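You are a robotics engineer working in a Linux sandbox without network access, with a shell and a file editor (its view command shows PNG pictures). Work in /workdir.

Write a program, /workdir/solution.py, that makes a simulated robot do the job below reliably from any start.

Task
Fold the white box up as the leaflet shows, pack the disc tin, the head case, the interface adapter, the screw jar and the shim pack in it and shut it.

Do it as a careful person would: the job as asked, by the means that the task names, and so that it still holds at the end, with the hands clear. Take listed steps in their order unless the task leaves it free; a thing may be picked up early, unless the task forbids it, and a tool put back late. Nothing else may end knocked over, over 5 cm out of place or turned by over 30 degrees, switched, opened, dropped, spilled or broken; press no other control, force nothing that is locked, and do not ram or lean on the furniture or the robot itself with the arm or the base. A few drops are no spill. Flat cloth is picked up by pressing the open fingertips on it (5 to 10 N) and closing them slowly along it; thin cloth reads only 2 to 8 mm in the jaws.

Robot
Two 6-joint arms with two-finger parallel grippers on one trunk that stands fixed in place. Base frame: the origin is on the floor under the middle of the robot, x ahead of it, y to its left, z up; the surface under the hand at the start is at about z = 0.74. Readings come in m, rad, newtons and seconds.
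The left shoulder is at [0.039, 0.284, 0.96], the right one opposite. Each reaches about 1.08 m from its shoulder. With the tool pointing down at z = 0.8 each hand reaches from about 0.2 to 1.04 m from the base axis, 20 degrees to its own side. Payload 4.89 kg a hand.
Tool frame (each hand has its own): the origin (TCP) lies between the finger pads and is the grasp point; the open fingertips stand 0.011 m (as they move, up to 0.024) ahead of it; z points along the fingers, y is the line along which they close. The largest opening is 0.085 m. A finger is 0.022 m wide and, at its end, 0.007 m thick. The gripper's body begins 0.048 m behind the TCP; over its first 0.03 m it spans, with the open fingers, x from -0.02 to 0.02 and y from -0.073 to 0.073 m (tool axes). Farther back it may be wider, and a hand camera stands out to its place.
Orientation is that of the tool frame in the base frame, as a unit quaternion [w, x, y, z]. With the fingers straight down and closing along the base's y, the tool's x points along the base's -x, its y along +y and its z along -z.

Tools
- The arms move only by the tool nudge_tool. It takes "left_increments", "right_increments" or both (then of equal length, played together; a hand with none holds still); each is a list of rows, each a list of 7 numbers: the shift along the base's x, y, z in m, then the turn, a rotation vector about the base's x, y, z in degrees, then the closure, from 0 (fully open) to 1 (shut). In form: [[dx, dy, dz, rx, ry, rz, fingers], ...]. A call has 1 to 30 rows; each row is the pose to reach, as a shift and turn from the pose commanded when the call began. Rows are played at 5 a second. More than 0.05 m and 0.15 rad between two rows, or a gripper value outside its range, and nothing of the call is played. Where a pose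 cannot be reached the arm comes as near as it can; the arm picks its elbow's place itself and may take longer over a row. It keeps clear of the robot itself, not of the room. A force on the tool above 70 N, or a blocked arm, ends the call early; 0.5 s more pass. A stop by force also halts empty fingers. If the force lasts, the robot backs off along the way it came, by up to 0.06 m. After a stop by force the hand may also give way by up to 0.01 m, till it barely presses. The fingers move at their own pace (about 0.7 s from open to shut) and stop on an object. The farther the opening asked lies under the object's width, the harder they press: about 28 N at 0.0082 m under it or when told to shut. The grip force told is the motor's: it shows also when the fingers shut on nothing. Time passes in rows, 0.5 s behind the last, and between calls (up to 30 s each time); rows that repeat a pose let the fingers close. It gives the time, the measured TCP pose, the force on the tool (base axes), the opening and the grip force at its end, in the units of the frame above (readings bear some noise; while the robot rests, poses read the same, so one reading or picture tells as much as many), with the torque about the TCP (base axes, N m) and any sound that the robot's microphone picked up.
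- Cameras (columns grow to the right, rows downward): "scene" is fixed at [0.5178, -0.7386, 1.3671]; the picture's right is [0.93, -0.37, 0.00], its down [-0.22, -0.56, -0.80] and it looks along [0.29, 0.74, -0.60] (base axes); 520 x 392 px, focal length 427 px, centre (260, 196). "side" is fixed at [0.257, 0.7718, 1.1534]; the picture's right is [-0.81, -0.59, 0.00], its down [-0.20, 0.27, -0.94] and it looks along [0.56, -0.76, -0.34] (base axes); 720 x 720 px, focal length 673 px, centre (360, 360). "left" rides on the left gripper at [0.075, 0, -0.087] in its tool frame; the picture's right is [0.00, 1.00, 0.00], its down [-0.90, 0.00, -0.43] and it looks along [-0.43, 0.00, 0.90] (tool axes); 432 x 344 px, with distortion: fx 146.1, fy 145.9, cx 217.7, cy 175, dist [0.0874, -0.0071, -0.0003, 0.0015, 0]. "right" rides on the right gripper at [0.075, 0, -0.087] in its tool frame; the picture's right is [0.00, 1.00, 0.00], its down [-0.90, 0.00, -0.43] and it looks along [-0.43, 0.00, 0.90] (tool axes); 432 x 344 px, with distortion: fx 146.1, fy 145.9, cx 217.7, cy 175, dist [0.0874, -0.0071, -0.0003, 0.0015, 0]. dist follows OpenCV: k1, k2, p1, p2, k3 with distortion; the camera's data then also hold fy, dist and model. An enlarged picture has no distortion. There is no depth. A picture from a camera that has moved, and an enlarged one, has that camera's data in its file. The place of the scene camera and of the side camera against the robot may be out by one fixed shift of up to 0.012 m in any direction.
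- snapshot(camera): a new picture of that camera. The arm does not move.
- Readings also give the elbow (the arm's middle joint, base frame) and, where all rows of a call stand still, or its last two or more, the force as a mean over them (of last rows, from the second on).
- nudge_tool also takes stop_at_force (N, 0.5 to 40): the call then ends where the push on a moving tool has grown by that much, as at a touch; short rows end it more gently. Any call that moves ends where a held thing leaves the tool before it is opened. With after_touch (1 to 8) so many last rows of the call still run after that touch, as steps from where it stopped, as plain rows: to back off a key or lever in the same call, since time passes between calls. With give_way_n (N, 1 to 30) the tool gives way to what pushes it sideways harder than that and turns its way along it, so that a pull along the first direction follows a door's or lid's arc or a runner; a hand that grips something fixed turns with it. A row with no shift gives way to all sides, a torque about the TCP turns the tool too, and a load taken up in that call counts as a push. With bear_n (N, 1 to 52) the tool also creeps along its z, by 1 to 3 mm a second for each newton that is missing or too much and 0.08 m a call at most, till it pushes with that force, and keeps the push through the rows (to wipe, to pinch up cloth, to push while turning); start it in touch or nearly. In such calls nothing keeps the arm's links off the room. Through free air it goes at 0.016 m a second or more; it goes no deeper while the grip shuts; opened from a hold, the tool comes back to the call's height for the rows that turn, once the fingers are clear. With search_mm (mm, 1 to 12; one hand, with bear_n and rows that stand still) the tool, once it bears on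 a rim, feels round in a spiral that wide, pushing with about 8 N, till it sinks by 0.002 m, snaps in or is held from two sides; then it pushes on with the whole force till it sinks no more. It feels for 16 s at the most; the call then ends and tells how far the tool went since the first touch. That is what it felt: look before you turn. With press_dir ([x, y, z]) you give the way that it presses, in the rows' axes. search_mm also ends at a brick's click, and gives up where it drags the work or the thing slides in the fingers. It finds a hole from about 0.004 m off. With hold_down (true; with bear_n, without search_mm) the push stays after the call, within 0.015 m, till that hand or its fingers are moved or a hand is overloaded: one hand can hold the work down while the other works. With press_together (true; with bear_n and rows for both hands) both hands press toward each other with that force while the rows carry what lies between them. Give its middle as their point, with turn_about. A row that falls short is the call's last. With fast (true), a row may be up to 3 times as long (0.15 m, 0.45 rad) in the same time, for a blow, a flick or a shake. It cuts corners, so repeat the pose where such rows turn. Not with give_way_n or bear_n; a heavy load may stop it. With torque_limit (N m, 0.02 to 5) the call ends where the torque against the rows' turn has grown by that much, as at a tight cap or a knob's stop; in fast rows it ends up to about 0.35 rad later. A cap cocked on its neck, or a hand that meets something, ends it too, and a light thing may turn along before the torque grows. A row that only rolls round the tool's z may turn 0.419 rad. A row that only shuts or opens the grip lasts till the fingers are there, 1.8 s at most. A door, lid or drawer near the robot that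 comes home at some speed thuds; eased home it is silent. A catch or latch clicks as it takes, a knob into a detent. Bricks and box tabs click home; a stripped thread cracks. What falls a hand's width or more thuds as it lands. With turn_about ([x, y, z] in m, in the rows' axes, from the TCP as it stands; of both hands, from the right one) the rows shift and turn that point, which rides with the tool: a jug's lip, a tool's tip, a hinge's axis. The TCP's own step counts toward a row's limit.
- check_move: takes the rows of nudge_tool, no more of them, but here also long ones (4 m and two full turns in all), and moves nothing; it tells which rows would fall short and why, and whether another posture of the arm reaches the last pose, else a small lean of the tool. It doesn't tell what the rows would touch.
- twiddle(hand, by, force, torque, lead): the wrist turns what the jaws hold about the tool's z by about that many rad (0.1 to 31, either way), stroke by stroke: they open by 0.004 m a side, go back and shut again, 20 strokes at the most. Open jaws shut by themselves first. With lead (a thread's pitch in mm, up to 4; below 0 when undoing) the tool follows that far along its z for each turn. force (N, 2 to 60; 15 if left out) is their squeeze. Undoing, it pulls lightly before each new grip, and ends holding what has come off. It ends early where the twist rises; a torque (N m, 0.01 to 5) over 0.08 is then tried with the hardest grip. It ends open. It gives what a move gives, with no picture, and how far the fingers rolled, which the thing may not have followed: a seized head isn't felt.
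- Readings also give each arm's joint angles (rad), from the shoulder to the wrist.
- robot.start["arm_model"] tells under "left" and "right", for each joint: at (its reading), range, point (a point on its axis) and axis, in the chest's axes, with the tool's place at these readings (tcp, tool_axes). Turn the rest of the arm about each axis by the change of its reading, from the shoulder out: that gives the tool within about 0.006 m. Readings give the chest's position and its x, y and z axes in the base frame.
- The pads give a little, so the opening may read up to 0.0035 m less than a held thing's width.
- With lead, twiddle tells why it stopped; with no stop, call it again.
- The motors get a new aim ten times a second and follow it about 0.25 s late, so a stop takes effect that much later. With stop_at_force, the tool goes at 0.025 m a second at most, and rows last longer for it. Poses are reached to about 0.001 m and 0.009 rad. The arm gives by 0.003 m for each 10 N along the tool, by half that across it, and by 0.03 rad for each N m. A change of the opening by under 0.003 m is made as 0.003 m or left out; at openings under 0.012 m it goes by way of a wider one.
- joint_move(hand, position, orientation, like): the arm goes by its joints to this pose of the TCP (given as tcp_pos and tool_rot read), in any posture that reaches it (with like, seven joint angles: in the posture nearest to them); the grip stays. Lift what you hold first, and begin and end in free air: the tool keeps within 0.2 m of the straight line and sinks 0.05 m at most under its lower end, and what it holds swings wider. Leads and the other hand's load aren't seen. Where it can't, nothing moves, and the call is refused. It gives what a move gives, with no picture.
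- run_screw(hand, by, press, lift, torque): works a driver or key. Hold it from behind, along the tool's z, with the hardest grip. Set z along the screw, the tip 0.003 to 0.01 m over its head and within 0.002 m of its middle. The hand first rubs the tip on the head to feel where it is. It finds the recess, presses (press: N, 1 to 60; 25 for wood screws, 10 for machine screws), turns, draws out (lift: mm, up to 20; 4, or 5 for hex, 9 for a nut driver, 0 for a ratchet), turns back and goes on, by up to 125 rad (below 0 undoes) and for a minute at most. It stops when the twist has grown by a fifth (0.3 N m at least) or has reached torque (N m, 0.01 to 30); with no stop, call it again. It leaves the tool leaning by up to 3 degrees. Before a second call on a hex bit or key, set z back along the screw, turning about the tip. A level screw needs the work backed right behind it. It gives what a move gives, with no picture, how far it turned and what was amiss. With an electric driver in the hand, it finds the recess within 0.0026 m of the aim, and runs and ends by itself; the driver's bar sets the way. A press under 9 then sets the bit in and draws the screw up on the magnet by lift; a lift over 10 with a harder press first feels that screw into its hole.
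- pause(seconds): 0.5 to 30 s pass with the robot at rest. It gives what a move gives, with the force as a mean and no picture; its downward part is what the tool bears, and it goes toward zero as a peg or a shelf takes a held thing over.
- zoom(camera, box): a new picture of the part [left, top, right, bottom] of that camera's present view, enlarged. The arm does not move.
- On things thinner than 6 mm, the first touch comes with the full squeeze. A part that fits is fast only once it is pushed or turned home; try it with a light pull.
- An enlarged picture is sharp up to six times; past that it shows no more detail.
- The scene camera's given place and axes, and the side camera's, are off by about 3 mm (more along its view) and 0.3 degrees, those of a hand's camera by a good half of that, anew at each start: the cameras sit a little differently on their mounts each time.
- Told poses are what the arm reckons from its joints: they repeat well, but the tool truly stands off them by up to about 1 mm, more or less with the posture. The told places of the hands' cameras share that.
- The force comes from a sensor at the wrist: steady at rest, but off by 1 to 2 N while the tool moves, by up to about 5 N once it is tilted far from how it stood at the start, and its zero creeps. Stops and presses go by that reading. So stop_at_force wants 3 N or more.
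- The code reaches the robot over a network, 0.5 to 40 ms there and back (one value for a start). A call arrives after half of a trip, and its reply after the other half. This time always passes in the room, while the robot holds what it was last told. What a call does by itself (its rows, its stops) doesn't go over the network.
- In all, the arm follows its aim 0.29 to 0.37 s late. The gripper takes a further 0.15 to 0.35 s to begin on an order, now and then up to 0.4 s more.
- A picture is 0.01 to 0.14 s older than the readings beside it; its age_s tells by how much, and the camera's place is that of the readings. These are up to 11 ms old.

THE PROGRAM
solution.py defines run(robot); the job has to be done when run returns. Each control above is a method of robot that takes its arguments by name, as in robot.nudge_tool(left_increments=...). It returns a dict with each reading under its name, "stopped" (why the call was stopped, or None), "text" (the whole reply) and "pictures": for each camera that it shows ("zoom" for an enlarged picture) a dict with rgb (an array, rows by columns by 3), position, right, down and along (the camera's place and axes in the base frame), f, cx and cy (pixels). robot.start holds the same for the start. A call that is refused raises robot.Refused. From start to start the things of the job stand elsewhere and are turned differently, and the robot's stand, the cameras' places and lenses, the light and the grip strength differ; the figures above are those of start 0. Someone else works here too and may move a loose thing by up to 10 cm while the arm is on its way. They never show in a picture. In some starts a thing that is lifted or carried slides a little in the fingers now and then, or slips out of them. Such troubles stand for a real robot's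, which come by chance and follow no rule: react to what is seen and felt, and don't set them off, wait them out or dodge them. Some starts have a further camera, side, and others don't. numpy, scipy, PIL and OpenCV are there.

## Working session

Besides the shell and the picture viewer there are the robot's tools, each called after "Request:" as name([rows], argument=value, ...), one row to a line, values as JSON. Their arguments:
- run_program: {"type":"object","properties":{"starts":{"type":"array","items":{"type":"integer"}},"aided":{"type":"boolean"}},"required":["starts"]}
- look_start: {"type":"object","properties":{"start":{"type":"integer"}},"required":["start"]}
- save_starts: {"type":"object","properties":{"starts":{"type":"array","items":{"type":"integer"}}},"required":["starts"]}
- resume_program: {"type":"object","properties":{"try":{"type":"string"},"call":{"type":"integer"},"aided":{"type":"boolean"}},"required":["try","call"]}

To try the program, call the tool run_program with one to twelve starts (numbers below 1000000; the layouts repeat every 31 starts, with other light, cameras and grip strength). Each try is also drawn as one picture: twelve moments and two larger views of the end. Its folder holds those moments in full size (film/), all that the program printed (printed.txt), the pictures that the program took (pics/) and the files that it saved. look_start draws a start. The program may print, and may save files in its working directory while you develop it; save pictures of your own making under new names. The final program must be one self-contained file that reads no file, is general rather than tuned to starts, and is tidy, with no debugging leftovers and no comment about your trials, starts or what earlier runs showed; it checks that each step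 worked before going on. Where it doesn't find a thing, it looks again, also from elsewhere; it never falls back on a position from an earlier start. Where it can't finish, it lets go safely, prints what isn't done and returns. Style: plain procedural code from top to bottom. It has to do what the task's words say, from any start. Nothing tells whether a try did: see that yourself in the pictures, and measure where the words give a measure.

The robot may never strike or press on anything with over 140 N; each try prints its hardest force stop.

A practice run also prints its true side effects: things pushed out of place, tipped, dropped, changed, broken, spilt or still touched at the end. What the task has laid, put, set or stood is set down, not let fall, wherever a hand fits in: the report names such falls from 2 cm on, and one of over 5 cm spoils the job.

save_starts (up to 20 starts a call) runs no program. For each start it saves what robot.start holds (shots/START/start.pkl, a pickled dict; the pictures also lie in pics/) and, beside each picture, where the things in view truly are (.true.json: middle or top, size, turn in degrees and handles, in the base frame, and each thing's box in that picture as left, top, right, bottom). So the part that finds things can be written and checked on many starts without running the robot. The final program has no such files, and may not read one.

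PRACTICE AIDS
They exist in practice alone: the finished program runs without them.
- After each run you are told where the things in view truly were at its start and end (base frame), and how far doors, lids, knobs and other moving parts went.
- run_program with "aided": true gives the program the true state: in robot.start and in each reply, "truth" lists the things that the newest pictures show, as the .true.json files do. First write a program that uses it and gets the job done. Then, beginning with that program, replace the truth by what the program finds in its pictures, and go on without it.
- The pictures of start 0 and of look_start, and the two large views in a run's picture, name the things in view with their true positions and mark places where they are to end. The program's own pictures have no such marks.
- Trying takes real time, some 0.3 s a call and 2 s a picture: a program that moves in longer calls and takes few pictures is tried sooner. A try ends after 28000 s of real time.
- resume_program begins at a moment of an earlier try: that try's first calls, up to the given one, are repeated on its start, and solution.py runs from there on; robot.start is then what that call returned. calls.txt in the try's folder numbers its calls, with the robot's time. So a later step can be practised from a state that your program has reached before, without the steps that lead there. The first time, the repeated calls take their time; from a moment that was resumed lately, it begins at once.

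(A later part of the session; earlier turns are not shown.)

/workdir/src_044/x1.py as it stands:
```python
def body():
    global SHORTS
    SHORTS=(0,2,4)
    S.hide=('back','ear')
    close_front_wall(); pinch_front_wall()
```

```bash
cd /workdir && ls && cat src/e_main.py && cat src/x1.py && cat mk.sh
```

```text
__pycache__
boxm.py
dev
dig.py
dry.py
edge_all.py
geo.py
layouts.pkl
m.png
m2.png
mk.sh
mont.py
ortho.py
pics
rep.py
res.py
runs
sheet0.png
sheet1.png
shots
solution.py
src
src_039
src_044
start0
survey.py
t2.py
t3.py
t4.py
t5.py
t6.py
t_outline.py
vis.py


# ---------------------------------------------------------------- packing

def put_in_box(thing, grasp):
    """Bring a held part low over the bench and the box's wall to its place. Returns whether it was set down there."""
    (x, y), tilt = thing.place, grasp.tilt
    inward = [(x, min(y, 0), 67, tilt), (x, y, 56, tilt)]
    if grasp.floor:
        route = [(x, y, LOW + grasp.floor, tilt)]
    elif grasp.hand == F:
        x0 = np.clip((pose(F)[0] - S.origin) @ S.axes[:, 0], 60, 180)
        route = [(x0, -190, LOW, tilt), (x + 40, -130, 67, tilt)] + inward
    else:
        route = [(197, 260, LOW, tilt), (197, 40, LOW, 10), (160, 0, 70, 12), (90, 0, 70, min(tilt, 20))] + inward
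    arrived = carry(thing, grasp, [(*spot(*P[:3]), P[3]) for P in route], S.box[2] + 270)
    placed = set_down(thing, grasp) and arrived
    play({grasp.hand: [shifted(grasp.hand, 50 * UP - max(0, y + 40) * Y)]})
    return placed


def pick_in_box(thing):
    """Take up a part that fell into the box. Returns the grasp, or None if the jaws cannot get at it."""
    grasp = plan_grasp(thing, to_pack=True)
    if grasp is None:
        return None
    p, R = grasp_pose(thing, grasp, *S.parts[thing.name][:2], grasp.floor)
    play({F: flight(F, p - 120 * R[:, 2], R, grasp.wide)})
    return grasp if take(thing, grasp) else None


def pack(thing):
    """Put a part in the box and see that it lies there."""
    for _ in range(6):
        inside = in_box(thing)
        grasp = pick_in_box(thing) if inside else pick(thing, to_pack=True)
        if grasp is None and not inside:
            set_aside(thing)
            continue
        finished = grasp is None or put_in_box(thing, grasp)
        S.parts[thing.name] = find_in_box(thing, look_into_box())
        log('   in box',thing.name,S.parts[thing.name],T.get(thing.name,{}).get('centre'),T.get(thing.name,{}).get('yaw'))  #D
        if S.parts[thing.name] is None and not search_part(thing):
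            print(f'The {thing.name} shows neither in the box nor on the bench.')
            return
        if finished and in_box(thing):
            return
    require(in_box(thing), f'the {thing.name} could not be packed')


# ---------------------------------------------------------------- leaflet step 8: shutting

def lid_lag():
    """How far the lid's upper edge shows behind the place where it should rest."""
    park(B)
    play({F: flight(F, *at((-10, -25, 320), DOWN, LENS))})
    top = on_lid(*LID_REST, 144.5)
    cells = grid(0, 50, -65, 50, 1, 0)
    views = require(look(F, [spot(25, *top[1:])], 70), 'the lid is out of sight')
    pale = is_grey(sample(views[0], S.origin + (top + cells) @ S.axes.T)).mean(0) > 0.5
    show('lag %d'%cells[0, pale, 1].max(initial=-65))  #D
    return cells[0, pale, 1].max(initial=-65)


def tuck_wings(lag):
    """Pinch both wings in by their edges and lower the lid till they are caught inside the side walls."""
    def way(hand, lid, x, inward, lift=0):
        early = np.interp(lid, [100, 130], [1, 0])
        R = turn(Y, hand * (15 - 6 * early)) @ turn(X, 25 if hand == F else -10) @ DOWN
        P = on_lid(LID_REST[0] + 0.72 * (lid - 100), lid, 90, inward + 3 * hand * early, hand * x)
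        return at(P + 0.68 * lag * early * Y + lift * UP, R, upper_tip(R), SHUT)

    def both(*steps, step=45):
        play({hand: [way(hand, *point) for point in steps] for hand in (F, B)}, step)

    play({F: flight(F, *at([-150, -60, 200], lean(-135, 20), width=SHUT)),
          B: flight(B, *at([150, 70, 220], DOWN, width=SHUT), height=250)})
    both((100, 130, 23, 60), (100, 130, 23), (100, 116, 23))
    both((100, 110, 24), (100, 104, 27), (100, 98, 30), (100, 92, 32), (100, 86, 32), (100, 81.5, 32), step=6)
    show('wings pinched',F,B)  #D
    both(*[(lid, 81.5, np.interp(lid, [100, 150], [32, 28])) for lid in (106, 112, 118, 124, 130)], step=12)
    show('wings seated',F,B)  #D
    both((130, 95, 30), (130, 105, 30, 70), step=12)
    show('wings left',F,B)  #D


def press_lid():
    """Push the lid shut from behind, low down, with F's open jaws as a stop outside the front wall."""
    stop, tips = lean(-90, 32), (-11, 0, tip_length(68))

    def way(wall, lid, along=38):
        return pushing(on_lid(wall, lid, along, -1.5), lean(90, np.interp(lid, [124, 180], [40, 22])), back(lid + 90))

    def on_top(lid):
        return at(on_lid(90, lid, 125, -3), lean(90, 22))

    p, R, _ = way(65, 124)
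    play({F: flight(F, *at([0, -110, 130], stop, width=68)) + [at([0, -96, 25], stop, tips)],
          B: flight(B, p + [0, 40, 40], R, SHUT) + [(p + [0, 15, 10], R, None)]})
    play({F: [at([0, -78.5, 25], stop, tips)]}, step=8)
    for angles in ((65, 124), (68, 126), (71, 128), (75, 132), (80, 137), (84, 143), (87, 149), (90, 156)):
        play({B: [way(*angles)]}, step=5)
        show('push',B)  #D
    play({B: [shifted(B, 25 * UP), on_top(146)], F: [shifted(F, 50 * UP - 30 * Y), shifted(F, 80 * UP - 60 * Y, SHUT)]})
    if tuck_flap(lambda lid: on_top(lid - 1)):
        play({B: [on_top(lid) for lid in range(168, 181, 3)]}, step=8, stop_at_force=20)
        show('pressed',B)  #D
        play({B: [jaws(None)] * 6}, bear_n=8, press_dir=[0, 0, -1])
        show('borne',B)  #D
    play({B: [shifted(B, 100 * UP)]})


def is_shut():
    """Whether the lid lies level within the box's rim, with the cut edges of both side walls in sight beside it."""
    park(F)
    views = relocate(B, 0, SHUT_RIM, 50)
    return views and all(shows_brown(views, (86.5 * sx, -62, 49.5), (86.5 * sx, -30, 49.5), 1) for sx in (-1, 1))


def slide_onto_bench():
    """Push the shut box from its overhanging side till all of it stands on the bench."""
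    R = lean(180, 30)
    tips = (-11, 0, tip_length(OPEN))
    play({B: flight(B, *at([-110, 0, 25], R, tips, OPEN))})
    play({B: [at([-32, 0, 20], R, tips)]}, step=6, stop_at_force=12)
    show('slid',B)  #D
    set_box(*spot(56, 0, 0)[:2], S.box[2])
    play({B: [shifted(B, -20 * X), shifted(B, 120 * UP - 40 * X)]})


def shut_box():
    S.tag='shut'  #D
    for _ in range(6):
        if lid_lag() > -25:
            look_into_box()
            tuck_wings(lid_lag())
        else:
            press_lid()
            if is_shut():
                break
    else:
        raise Failed('the lid did not shut')
    S.hide=()  #D
    slide_onto_bench()
    require(is_shut(), 'the lid did not stay shut')


# ---------------------------------------------------------------- the job

def withdraw():
    """Open the jaws and take both hands away."""
    play({hand: [jaws(max(opening(hand) + 12, 20))] * 2 + [shifted(hand, 60 * UP)] for hand in (F, B)}, step=20)
    park(F, B)


def run(robot):
    S.robot, S.reply, S.mirror, S.clicks, S.folded = robot, robot.start, np.ones(3), 0, False
    S.width = {name: OPEN for name in ('left', 'right')}
    S.mount = {name: np.zeros(6) for name in S.width}
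    S.bench_colour = {name: np.zeros(2) for name in S.width}
    S.parts = {}
    set_box(0, 0, 0)
    todo = ['fold the box'] + [f'pack the {thing.name}' for thing in PARTS] + ['shut the box']
    S.robot=Spy(robot); S.tag='survey'  #D
    try:
        fold_box()
        todo.pop(0)
        S.tag='pack'  #D
        for thing in PARTS:
            pack(thing)
            todo.pop(0)
        shut_box()
    except (Failed, robot.Refused) as trouble:
        print(f'Stopped: {trouble}. Not done: {", ".join(todo)}.')
        log('FAILED',trouble)  #D
    finally: dump()  #D
    withdraw()
    show('end')  #D
def body():
    shut_box(); withdraw()
#!/bin/bash
# ./mk.sh [extra.py] : dev build with logging
cd /workdir/src; cat a_core.py dev_head.py b_vision.py c_parts.py d_fold.py e_main.py "$@" > ../solution.py; python3 -m py_compile ../solution.py
```

Request:
resume_program(try="054_start28", call=416, aided=true)

```text
start 28: the program ran to its end; ended at 735 s after 34 calls; force stops 0; side effects: none; picture: runs/055_start28/film.png
truly, at the start (base frame, m): white box middle [0.809, 0.114, 0.741], turned 18.0 degrees; disc tin middle [0.617, 0.139, 0.748], turned 33.0 degrees; white box inside top [0.809, 0.115, 0.743], turned 18.0 degrees; head case middle [0.645, 0.468, 0.749], turned 106.0 degrees; interface adapter middle [0.791, -0.125, 0.748], turned 3.0 degrees; screw jar middle [0.777, -0.24, 0.75], turned 125.0 degrees; shim pack middle [0.626, -0.285, 0.748], turned 72.0 degrees; white box left lid wing middle [0.653, 0.273, 0.741], turned to 0.0 degrees (shut 90.0, open 0.0); white box left back ear middle [0.673, 0.175, 0.741], turned to 0.0 degrees (shut 90.0, open 0.0); white box lid middle [0.749, 0.3, 0.741], turned to 0.0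 degrees (shut 90.0, open 0.0); white box back wall middle [0.778, 0.21, 0.741], turned to -0.0 degrees (shut 90.0, open 0.0); white box left side middle [0.704, 0.08, 0.741], turned to 0.0 degrees (shut 90.0, open 0.0); white box lid flap middle [0.721, 0.387, 0.741], turned to 0.0 degrees (shut 90.0, open 0.0); white box right lid wing middle [0.844, 0.334, 0.741], turned to 0.0 degrees (shut 90.0, open 0.0); white box right back ear middle [0.884, 0.243, 0.741], turned to 0.0 degrees (shut 90.0, open 0.0); white box left front ear middle [0.736, -0.018, 0.741], turned to -0.0 degrees (shut 90.0, open 0.0)
truly, at the end (base frame, m): white box middle [0.648, -0.028, 0.741], turned -4.0 degrees; disc tin middle [0.847, 0.174, 0.748], turned 152.0 degrees; white box inside top [0.648, -0.027, 0.743], turned -4.0 degrees; head case middle [0.645, 0.468, 0.749], turned 106.0 degrees; interface adapter middle [0.696, -0.003, 0.751], turned 85.0 degrees; screw jar middle [0.592, 0.016, 0.759], turned -11.0 degrees; shim pack middle [0.651, 0.002, 0.751], turned 85.0 degrees; white box lid flap middle [0.653, 0.034, 0.913], turned to 98.2 degrees (shut 90.0, open 0.0); white box right lid wing middle [0.75, 0.047, 0.85], turned to 38.4 degrees (shut 90.0, open 0.0); white box lid middle [0.655, 0.065, 0.849], turned to 49.7 degrees (shut 90.0, open 0.0); white box wall top middle [0.643, -0.102, 0.79], turned to 90.4 degrees (shut 90.0, open 0.0); white box right side middle [0.735, -0.034, 0.766], turned to 89.2 degrees (shut 90.0, open 0.0); white box inner wall middle [0.643, -0.098, 0.766], turned to 88.7 degrees (shut 90.0, open 0.0); white box left lid wing middle [0.558, 0.06, 0.85], turned to 39.2 degrees (shut 90.0, open 0.0); white box front wall middle [0.643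, -0.105, 0.766], turned to 89.4 degrees (shut 90.0, open 0.0); white box right back ear middle [0.713, 0.038, 0.766], turned to 94.6 degrees (shut 90.0, open 0.0)
truly, parts that move: white box left lid wing turns from 90 (shut) to 0 (open) degrees: 0 at the start, 0 to 48.7 on the way, 39.2 at the end; white box left back ear turns from 90 (shut) to 0 (open) degrees: 0 at the start, 0 to 95.6 on the way, 95.6 at the end; white box lid turns from 90 (shut) to 0 (open) degrees: 0 at the start, 0 to 79.4 on the way, 49.7 at the end; white box back wall turns from 90 (shut) to 0 (open) degrees: -0 at the start, -0 to 72.5 on the way, 50.9 at the end; white box left side turns from 90 (shut) to 0 (open) degrees: 0 at the start, 0 to 89.2 on the way, 89.2 at the end; white box lid flap turns from 90 (shut) to 0 (open) degrees: 0 at the start, 0 to 98.5 on the way, 98.2 at the end; white box right lid wing turns from 90 (shut) to 0 (open) degrees: 0 at the start, 0 to 39 on the way, 38.4 at the end; white box right back ear turns from 90 (shut) to 0 (open) degrees: 0 at the start, 0 to 94.7 on the way, 94.6 at the end
```

```bash
cd /workdir && cat runs/055_start28/printed.txt; cat runs/055_start28/log.txt | head -60; wc -l runs/054_start28/calls.txt runs/055_start28/calls.txt runs/053_start28/calls.txt; head -5 runs/054_start28/calls.txt; tail -5 runs/054_start28/calls.txt; cat res.py; grep -n "shut" runs/054_start28/log.txt | head
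```

```text
[5] lag -16 [603 -19   7] t0 LeLiWi 39,Li 50,LiFl 98,RiLiWi 38
[10] relocated [623.9 -17.    6.7] 60 [603 -19   7] t0 LeLiWi 39,Li 50,LiFl 98,RiLiWi 38
[14] lag -6 [603 -19   7] t0 LeLiWi 39,Li 50,LiFl 98,RiLiWi 38
[17] wings pinched F[-96  49 142] F[-1  1  0] w0.0 g17 B[ 96  56 143] F[1 0 1] w0.0 g23 [640 -22  -8] t0 BaWa 59,LeLiWi 44,Li 59,LiFl 98,RiLiWi 38
[18] wings seated F[-98   0 115] F[-1  1  0] w0.0 g17 B[ 98  15 118] F[1 1 0] w0.0 g23 [648 -28  -4] t0 BaWa 72,LeLiWi 40,Li 70,LiFl 98,RiLiWi 38
[19] wings left F[-121   -1  185] F[ 0  0 -1] w0.0 g17 B[122  14 187] F[1 1 1] w0.0 g22 [648 -28  -4] t0 BaWa 61,LeLiWi 39,Li 57,LiFl 98,RiLiWi 38
[24] lag -14 [648 -28  -4] t0 BaWa 51?,LeLiWi 39,Li 50,LiFl 98,RiLiWi 38
FAILED the box was lost from sight
[34] end [648 -28  -4] t0 BaWa 51?,LeLiWi 39,Li 50,LiFl 98,RiLiWi 38
  528 runs/054_start28/calls.txt
  450 runs/055_start28/calls.txt
  473 runs/053_start28/calls.txt
 1451 total
1 2.3 s nudge_tool
2 3.4 s pause
3 3.4 s snapshot
4 3.4 s zoom
5 3.4 s zoom
524 894.5 s snapshot
525 894.5 s zoom
526 894.6 s zoom
527 896.7 s nudge_tool
528 899.8 s nudge_tool
"""res.py RUN CALL body.py : dev build that restores the state of a run at a call and runs body() from src/body.py"""
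import sys,pickle,base64,zlib,os,subprocess,numpy as np
run,call=sys.argv[1],int(sys.argv[2]); d='/workdir/runs/'+run
if os.path.exists(d+'/states.pkl'): st=pickle.load(open(d+'/states.pkl','rb'))[call]
else:
    e=[e for e in pickle.load(open(d+'/pics.pkl','rb')) if e['n']<=call][-1]; st=dict(mirror=e['state'][0],box=e['state'][1])
open('/workdir/src/_res.py','w').write('''
import base64,zlib
def run(robot):
    S.robot, S.reply, S.mirror, S.clicks = robot, robot.start, np.ones(3), 0
    S.width = {name: 1000*robot.start[name+'_opening'] for name in ('left', 'right')}
    S.mount = {name: np.zeros(6) for name in S.width}; S.bench_colour = {name: np.zeros(2) for name in S.width}; S.parts={}; S.tag='res'
    vars(S).update(pickle.loads(zlib.decompress(base64.b64decode(%r))))
    set_box(*S.box); S.robot=Spy(robot)
    try: body()
    except Failed as e: log('FAILED',e)
    finally: dump()
    show('end')
'''%base64.b64encode(zlib.compress(pickle.dumps(st))))
subprocess.run(['/workdir/mk.sh','_res.py',*sys.argv[3:]])
```

```bash
cd /workdir && cat runs/054_start28/log.txt | cut -c1-220; cat src/dev_head.py
```

```text
   found screw jar [ 739.3 -239.3  168.7] [0.741, -0.233, 0.756] -23.0
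   found screw jar [ 740.1 -239.5  167.7] [0.741, -0.233, 0.756] -23.0
[27] gripped screw jar F[  91 -239   31] F[0 1 0] w31.6 g28 [646  -4   0] t0 BaWa 52?,LeLiWi 39?,Li 50?,LiFl 98?,RiLiWi 38
  # 31 ["stopped in row 6 (right hand): the force on the tool changed by as much as was asked; the commanded pose now lies on the row's line, as far along as the tool got"]
[31] lowered 4.4 F[-47  26  36] F[1 1 1] w31.6 g28 [646  -4   0] t0 BaWa 49,LeLiWi 39,Li 50,LiFl 98?,RiLiWi 38?
[38] relocated [647.7  -4.1   0.1] 91 [646  -4   0] t0 BaWa 49?,LeLiWi 39?,Li 50,LiFl 98,RiLiWi 38
   in box screw jar [590.7  27.2 173.8] [0.59, 0.032, 0.759] -5.0
   found shim pack [ 626.9 -283.5   71.6] [0.626, -0.285, 0.748] 72.0
[45] gripped shim pack F[ -24 -289   31] F[0 0 1] w24.0 g28 [646  -4   0] t0 BaWa 49?,LeLiWi 39,Li 50,LiFl 98?,RiLiWi 38?
  # 49 ["stopped in row 6 (right hand): the force on the tool changed by as much as was asked; the commanded pose now lies on the row's line, as far along as the tool got"]
[49] lowered 2.8 F[ 0 21 34] F[0 1 1] w24.0 g28 [646  -4   0] t0 BaWa 49,LeLiWi 39?,Li 50,LiFl 98?,RiLiWi 38?
[56] relocated [647.5  -4.1   0.1] 92 [646  -4   0] t0 BaWa 49?,LeLiWi 39?,Li 50,LiFl 98,RiLiWi 38
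   in box shim pack [647.4  25.4  90.1] [0.647, 0.025, 0.751] 90.0
   found interface adapter [ 761.4 -340.   180. ] [0.761, -0.34, 0.748] 0.0
[63] gripped interface adapter F[ 105 -337   31] F[-1  0  0] w32.0 g27 [646  -4   0] t0 BaWa 49?,LeLiWi 39,Li 50,LiFl 98,RiLiWi 38?
  # 67 ["stopped in row 6 (right hand): the force on the tool changed by as much as was asked; the commanded pose now lies on the row's line, as far along as the tool got"]
[67] lowered 4.5 F[47 19 36] F[-2  1  2] w32.0 g28 [646  -4   0] t0 BaWa 49,LeLiWi 39?,Li 50,LiFl 98?,RiLiWi 38
[74] relocated [649.8  -4.2   0.1] 91 [648  -4   0] t0 BaWa 49?,LeLiWi 39?,Li 49,LiFl 98,RiLiWi 38
   in box interface adapter [696.3  22.4  90.1] [0.695, 0.024, 0.751] 90.0
   found disc tin [844.3 442.6   0. ] [0.845, 0.444, 0.748] 60.0
[82] gripped disc tin B[191 447  28] F[ 0  0 -1] w52.8 g27 [648  -4   0] t0 BaWa 49,LeLiWi 39?,Li 49,LiFl 98?,RiLiWi 38
  # 87 ["stopped in row 6 (left hand): the force on the tool changed by as much as was asked; the commanded pose now lies on the row's line, as far along as the tool got"]
[87] lowered 3.4 B[-36 -29  31] F[0 0 2] w52.8 g27 [648  -4   0] t0 BaWa 49,LeLiWi 39?,Li 49?,LiFl 98?,RiLiWi 38?
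[95] relocated [649.8  -4.    0. ] 89 [648  -4   0] t0 BaWa 49?,LeLiWi 39?,Li 49,LiFl 98,RiLiWi 38
   in box disc tin [613.8 -27.    0. ] [0.613, -0.027, 0.751] 149.0
   found head case [645.8 467.3 105.9] [0.645, 0.468, 0.749] 106.0
[103] gripped head case B[ -8 470  29] F[ 0  0 -1] w48.0 g28 [648  -4   0] t0 BaWa 49,LeLiWi 39,Li 49,LiFl 98?,RiLiWi 38
  # 108 ["stopped in row 6 (left hand): the force on the tool changed by as much as was asked; the commanded pose now lies on the row's line, as far along as the tool got"]
[108] lowered 4.0 B[ 39 -34  33] F[0 0 1] w48.0 g28 [648  -4   0] t0 BaWa 49,LeLiWi 39?,Li 49?,LiFl 98?,RiLiWi 38?
[116] relocated [650.  -4.   0.] 90 [648  -4   0] t0 BaWa 49?,LeLiWi 39?,Li 49,LiFl 98,RiLiWi 38
   in box head case [689.  -33.9   0. ] [0.688, -0.034, 0.752] -180.0
[119] wings pinched F[-96  52 142] F[-3  1  0] w0.0 g17 B[ 97  60 143] F[5 0 0] w0.0 g21 [650   0   2] t0 BaWa 45,LeLiWi 92,Li 49,LiFl 98,RiLiWi 80
   wing force 6.5001978109230105
[120] wings seated F[-97   0 116] F[-1  1  0] w0.0 g17 B[ 97  15 117] F[1 0 2] w0.0 g21 [642   4   7] t0 BaWa 45,LeLiWi 46,Li 67,LiFl 98,RiLiWi 51
[121] wings left F[-121    0  184] F[ 0  0 -1] w0.0 g17 B[122  14 187] F[0 0 0] w0.0 g21 [642   4   7] t0 BaWa 45?,LeLiWi 46,Li 50,LiFl 98,RiLiWi 41
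[124] push B[ 0 95 97] F[1 0 0] w0.0 g22 [642   4   7] t0 BaWa 67,LeLiWi 46?,Li 65,LiFl 98?,RiLiWi 41
[125] push B[ 1 91 97] F[2 0 0] w0.0 g22 [642   4   7] t0 BaWa 69,LeLiWi 46?,Li 65,LiFl 98?,RiLiWi 41
[126] push B[-1 86 98] F[ 2  0 -1] w0.0 g21 [642   4   7] t0 BaWa 72,LeLiWi 46?,Li 65,LiFl 98?,RiLiWi 41
[127] push B[ 0 81 98] F[ 2  1 -1] w0.0 g21 [642   4   7] t0 BaWa 74,LeLiWi 46?,Li 65,LiFl 98?,RiLiWi 41
[128] push B[ 0 74 96] F[2 1 0] w0.0 g22 [642   4   7] t0 BaWa 77,LeLiWi 46?,Li 67,LiFl 98?,RiLiWi 40
[129] push B[ 0 66 95] F[1 2 1] w0.0 g21 [642   2   7] t0 BaWa 78,LeLiWi 46?,Li 72,LiFl 98,RiLiWi 40
[130] push B[ 0 60 91] F[2 4 3] w0.0 g18 [642   1   7] t0 BaWa 78,LeLiWi 46?,Li 78,LiFl 98,RiLiWi 40?
[131] push B[ 0 56 89] F[2 6 5] w0.0 g18 [642   0   7] t0 BaWa 79,LeLiWi 46?,Li 82,LiFl 98,RiLiWi 40?
[134] flap above B[  0 -30 118] F[0 1 1] w0.0 g18 [642   0   7] t0 BaWa 79?,LeLiWi 17,Li 82,LiFl 98,RiLiWi 17
[135] flap in F[  0 -89  77] F[0 1 0] w0.0 g22 [642   0   7] t0 BaWa 79?,LeLiWi 17,Li 82,LiFl 98,RiLiWi 17
[136] flap down F[  0 -89  77] F[0 1 0] w0.0 g21 B[  0 -35 106] F[2 2 2] w0.0 g18 [642   0   7] t0 BaWa 79?,LeLiWi 17,Li 87,LiFl 98,RiLiWi 8
[138] pressed B[  0 -39  80] F[ 0  1 11] w0.0 g18 [642   0   7] t0 BaWa 79?,LeLiWi 17?,Li 98,LiFl 98,RiLiWi -25
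[139] borne B[  0 -41  78] F[ 1 -1  6] w0.0 g18 [642   0   7] t0 BaWa 79?,LeLiWi 17?,Li 98,LiFl 98,RiLiWi -27
[146] relocated [645.3  -0.4   6.6] 93 [642   0   7] t0 BaWa 79?,LeLiWi 17?,Li 57,LiFl 98,RiLiWi -5
   brown? (-86.5, -62, 49.5) [-0.12, -0.12, -0.11]
[152] relocated [643.7   0.    6.7] 89 [642   0   7] t0 BaWa 50?,LeLiWi -5?,Li 57,LiFl 98,RiLiWi -5
[155] wings pinched F[-96  53 142] F[0 1 0] w0.0 g22 B[ 96  61 143] F[2 0 1] w0.0 g21 [636   3  10] t0 BaWa 44,LeLiWi -5,Li 62,LiFl 98
   wing force 1.1274530642395297
[156] wings seated F[-98  -1 115] F[0 1 0] w0.0 g22 B[ 98  15 117] F[2 0 2] w0.0 g21 [636   3  10] t0 BaWa 44,LeLiWi -5,Li 87,LiFl 98,RiLiWi 2
[157] wings left F[-121    0  185] F[0 0 0] w0.0 g21 B[121  14 186] F[0 0 0] w0.0 g21 [636   3  10] t0 BaWa 44?,LeLiWi -5,Li 58,LiFl 98,RiLiWi 2
[160] push B[ 0 94 97] F[ 1  0 -1] w0.0 g21 [636   3  10] t0 BaWa 61,LeLiWi -5?,Li 70,LiFl 98,RiLiWi 2
[161] push B[ 0 91 98] F[ 2  0 -1] w0.0 g22 [636   3  10] t0 BaWa 62,LeLiWi -5?,Li 69,LiFl 98?,RiLiWi 2
[162] push B[ 0 88 97] F[2 0 0] w0.0 g21 [636   3  10] t0 BaWa 64,LeLiWi -5?,Li 70,LiFl 98?,RiLiWi 2
[163] push B[ 0 80 98] F[2 1 0] w0.0 g21 [636   3  10] t0 BaWa 68,LeLiWi -5?,Li 70,LiFl 98?,RiLiWi 2
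[164] push B[ 0 73 96] F[1 1 0] w0.0 g21 [636   3  10] t0 BaWa 72,LeLiWi -5?,Li 71,LiFl 98?,RiLiWi 2
[165] push B[ 0 65 93] F[2 0 0] w0.0 g21 [636   3  10] t0 BaWa 76,LeLiWi -5?,Li 74,LiFl 98,RiLiWi 2
[166] push B[ 0 60 90] F[1 0 1] w0.0 g18 [636   3  10] t0 BaWa 78,LeLiWi -5?,Li 79,LiFl 98,RiLiWi 2?
[167] push B[ 0 54 88] F[2 1 0] w0.0 g22 [636   3  10] t0 BaWa 82,LeLiWi -5?,Li 81,LiFl 98,RiLiWi 2?
[170] flap above B[  0 -32 117] F[1 0 0] w0.0 g21 [636   3  10] t0 BaWa 82?,LeLiWi -5,Li 85,LiFl 98,RiLiWi 2
[171] flap in F[  0 -89  76] F[0 1 1] w0.0 g23 [636   3  10] t0 BaWa 82?,LeLiWi -5,Li 85,LiFl 98,RiLiWi 2
[172] flap down F[  0 -89  77] F[0 1 1] w0.0 g22 B[  0 -35 106] F[1 0 0] w0.0 g21 [636   3  10] t0 BaWa 82?,LeLiWi -5,Li 90,LiFl 98,RiLiWi 2
[174] pressed B[  0 -39  81] F[-2  1 12] w0.0 g18 [636   3  10] t0 BaWa 82?,LeLiWi -5?,Li 99,LiFl 98,RiLiWi -27
[175] borne B[  0 -40  80] F[ 1 -3  7] w0.0 g18 [636   3  10] t0 BaWa 82?,LeLiWi -5?,Li 99,LiFl 98,RiLiWi -28
[182] relocated [640.1   2.6   9.9] 91 [636   3  10] t0 BaWa 82?,LeLiWi -5?,Li 59,LiFl 98,RiLiWi -5
   brown? (-86.5, -62, 49.5) [-0.12, -0.11, -0.1]
[188] relocated [638.4   2.9  10. ] 90 [636   3  10] t0 BaWa 51?,LeLiWi -5?,Li 59,LiFl 98,RiLiWi -5
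[191] wings pinched F[-95  52 143] F[-7  2  0] w0.0 g23 B[ 98  61 144] F[8 0 0] w0.0 g18 [639   1  10] t0 BaWa 47,LeLiWi -96,Li 84,LiFl 98,RiLiWi -89
   wing force 4.112814468962238
[192] wings seated F[-97   0 116] F[-6  1  3] w0.0 g23 B[ 97  14 116] F[6 0 2] w0.0 g18 [638   3  12] t0 BaWa 47,LeLiWi -99,Li 91,LiFl 98,RiLiWi -95
[193] wings left F[-120   -1  185] F[0 1 0] w0.0 g22 B[120  14 187] F[0 0 0] w0.0 g21 [638   2  12] t0 BaWa 47?,LeLiWi -52,Li 60,LiFl 98,RiLiWi -49
[196] push B[ 0 94 98] F[1 0 0] w0.0 g21 [638   4  12] t0 BaWa 59,LeLiWi -52?,Li 68,LiFl 98,RiLiWi -49
[197] push B[ 0 91 98] F[ 2  0 -1] w0.0 g21 [638   4  12] t0 BaWa 61,LeLiWi -52?,Li 68,LiFl 98?,RiLiWi -49
[198] push B[ 0 87 97] F[ 1  0 -1] w0.0 g21 [638   4  12] t0 BaWa 63,LeLiWi -52?,Li 69,LiFl 98?,RiLiWi -49
[199] push B[ 0 81 98] F[ 1  0 -1] w0.0 g22 [638   4  12] t0 BaWa 67,LeLiWi -52?,Li 69,LiFl 98?,RiLiWi -49
[200] push B[ 0 73 96] F[1 0 0] w0.0 g22 [638   4  12] t0 BaWa 71,LeLiWi -52?,Li 71,LiFl 98?,RiLiWi -49?
[201] push B[ 0 66 93] F[1 0 0] w0.0 g18 [638   4  12] t0 BaWa 74,LeLiWi -52?,Li 75,LiFl 98?,RiLiWi -49?
[202] push B[ 0 60 91] F[0 0 0] w0.0 g18 [638   4  12] t0 BaWa 77,LeLiWi -52?,Li 77,LiFl 98,RiLiWi -49?
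[203] push B[ 0 54 88] F[1 0 0] w0.0 g18 [638   4  12] t0 BaWa 81,LeLiWi -52?,Li 80,LiFl 98,RiLiWi -49?
[206] flap above B[  0 -30 117] F[1 0 1] w0.0 g18 [638   4  12] t0 BaWa 81?,LeLiWi -52,Li 88,LiFl 98,RiLiWi -49
[207] flap in F[  0 -89  77] F[1 0 1] w0.0 g23 [638   4  12] t0 BaWa 81?,LeLiWi -52,Li 88,LiFl 98,RiLiWi -49
[208] flap down F[  1 -89  77] F[0 0 0] w0.0 g22 B[  0 -36 105] F[0 1 1] w0.0 g18 [638   4  12] t0 BaWa 81?,LeLiWi -52,Li 91,LiFl 98,RiLiWi -49
[210] pressed B[  0 -40  76] F[ 1 -2  2] w0.0 g18 [637   4  12] t0 BaWa 81?,LeLiWi -52,Li 98,LiFl 98,RiLiWi -49
[211] borne B[  0 -40  75] F[-1  0  8] w0.0 g18 [638   4  12] t0 BaWa 81?,LeLiWi -52,Li 98,LiFl 98,RiLiWi -49?
[218] relocated [640.8   3.6  11.3] 93 [638   4  12] t0 BaWa 81?,LeLiWi -52,Li 59,LiFl 98,RiLiWi -49
   brown? (-86.5, -62, 49.5) [-0.01, -0.01, -0.0]
   brown? (86.5, -62, 49.5) [0.03, 0.03, 0.05]
[220] slid B[-48   0  24] F[-2  0  0] w85.2 g0 [694  16  11] t0 BaWa 49,FrWa 89,InWa 89,LeBaEa 96,LeFrEa 90,LeLiWi -52,LeSi 90,Li 57,LiFl 98?,RiBaEa 97?,RiFrEa 90?,RiLiWi -49?,RiSi 90?,WaTo 90
[226] relocated [697.8  15.3  11.1] 99 [695  16  11] t0 BaWa 49?,FrWa 89?,InWa 89,LeBaEa 96?,LeFrEa 90?,LeLiWi -52,LeSi 90?,Li 57,LiFl 98,RiBaEa 97,RiFrEa 90,RiLiWi -49,RiSi 90,WaTo 90
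   brown? (-86.5, -62, 49.5) [0.01, 0.01, 0.02]
   brown? (86.5, -62, 49.5) [0.03, 0.05, 0.05]
[228] end [695  16  11] t0 BaWa 48,FrWa 89?,InWa 89,LeBaEa 96,LeFrEa 90,LeLiWi -52,LeSi 90?,Li 57,LiFl 98,RiBaEa 97,RiFrEa 90,RiLiWi -49,RiSi 90,WaTo 90


# ---- DEV ONLY
import pickle
_log=open('log.txt','w')
def log(*a): _log.write(' '.join(map(str,a))+'\n'); _log.flush()
np.set_printoptions(suppress=True,precision=1,linewidth=200)
T={}; PICS=[]; STATES={}
class Spy:
    def __init__(s,r):
        s.r=r; s.start=r.start; s.Refused=r.Refused; s.n=0; s.take(r.start)
    def take(s,r):
        for t in r.get('truth',[]) or []: T[t['name']]=dict(t,n=s.n)
    def __getattr__(s,k):
        def f(**kw):
            STATES[s.n]={a:(dict(b) if isinstance(b,dict) else list(b) if isinstance(b,list) else b) for a,b in vars(S).items() if a not in('robot','reply','fit')}
            r=getattr(s.r,k)(**kw); s.n+=1; s.take(r)
            ex=[l for l in r['text'].split('\n') if not l.startswith(('time_s','left_','right_','chest','left joints','right joints','stops so far'))]
            if k in('nudge_tool','pause') and (ex or r['stopped']): log('  #',s.n,str(ex)[:220])
            if k in('zoom','snapshot'): PICS.append(dict(n=s.n,k=k,kw=kw,reply={a:b for a,b in {**S.reply,**r}.items() if a!='truth'},truth={a:dict(b) for a,b in T.items()},tag=getattr(S,'tag',''),state=(S.mirror.copy(),S.box.copy())))
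            return r
        return f
def dump():
    pickle.dump(PICS,open('pics.pkl','wb')); pickle.dump(STATES,open('states.pkl','wb'))
def true_box():
    b=T['white box']; return 1000*b['centre'][0],1000*b['centre'][1]*S.mirror[1],(b['yaw'] if S.mirror[1]>0 else (180-b['yaw']+180)%360-180)
def angles():
    b=T.get('white box')
    if not b: return ''
    return '%s t%s '%(np.round(true_box()).astype(int),b['tilt'])+','.join('%s %.0f%s'%(''.join(w[0].upper()+w[1:2] for w in n[10:].split()),t['now'],'' if t['n']>=S.robot.n-1 else '?') for n,t in sorted(T.items()) if 'now' in t and abs(t['now'])>1.9 and not any(k in n for k in getattr(S,'hide',())))
def show(tag,*hs):
    s='[%d] %s'%(S.robot.n,tag)
    for h in hs: s+=' %s%s F%s w%.1f g%.0f'%('FB'[h>0],np.round(S.axes.T@(pose(h)[0]-S.origin)).astype(int),np.round(force(h)).astype(int),opening(h),S.reply[side(h)+'_grip_force'])
    log(s,angles())
```

```bash
cd /workdir && diff <(cut -d' ' -f1,2,4 runs/054_start28/calls.txt | head -416) <(cut -d' ' -f1,2,4 runs/055_start28/calls.txt | head -416) | head -20; sed -n 296,304p runs/054_start28/calls.txt; sed -n 410,420p runs/054_start28/calls.txt;  sed -n 410,420p runs/055_start28/calls.txt; ls runs/055_start28 runs/055_start28/film
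```

```text
384,416c384,416
< 384 654.5 nudge_tool
< 385 656.2 nudge_tool
< 386 658.6 nudge_tool
< 387 660.3 nudge_tool
< 388 662.6 nudge_tool
< 389 663.9 nudge_tool
< 390 667.6 nudge_tool
< 391 670.7 nudge_tool
< 392 671.7 pause
< 393 671.7 snapshot
< 394 671.8 zoom
< 395 671.8 zoom
< 396 675.0 nudge_tool
< 397 677.1 nudge_tool
< 398 678.1 pause
< 399 678.1 snapshot
< 400 678.1 zoom
< 401 679.6 nudge_tool
< 402 681.8 nudge_tool
296 533.0 s nudge_tool
297 534.0 s pause
298 534.0 s snapshot
299 534.1 s zoom
300 534.1 s zoom
301 537.8 s nudge_tool
302 538.8 s pause
303 538.8 s snapshot
304 538.8 s zoom
410 700.8 s nudge_tool
411 704.5 s nudge_tool
412 707.6 s nudge_tool
413 708.6 s pause
414 708.7 s snapshot
415 708.7 s zoom
416 708.7 s zoom
417 711.9 s nudge_tool
418 714.4 s nudge_tool
419 717.3 s nudge_tool
420 719.0 s nudge_tool
410 693.6 s nudge_tool
411 694.5 s nudge_tool
412 697.6 s nudge_tool
413 698.7 s pause
414 698.7 s snapshot
415 698.7 s zoom
416 698.8 s zoom
417 702.5 s nudge_tool
418 704.0 s nudge_tool
419 705.0 s pause
420 705.0 s snapshot
runs/055_start28:
calls.txt
film
film.png
log.txt
pics
pics.pkl
printed.txt
solution.py
states.pkl

runs/055_start28/film:
00_534s.png
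01_565s.png
02_565s.png
03_595s.png
04_628s.png
05_628s.png
06_661s.png
07_661s.png
08_698s.png
09_735s.png
10_735s.png
11_735s.png
```

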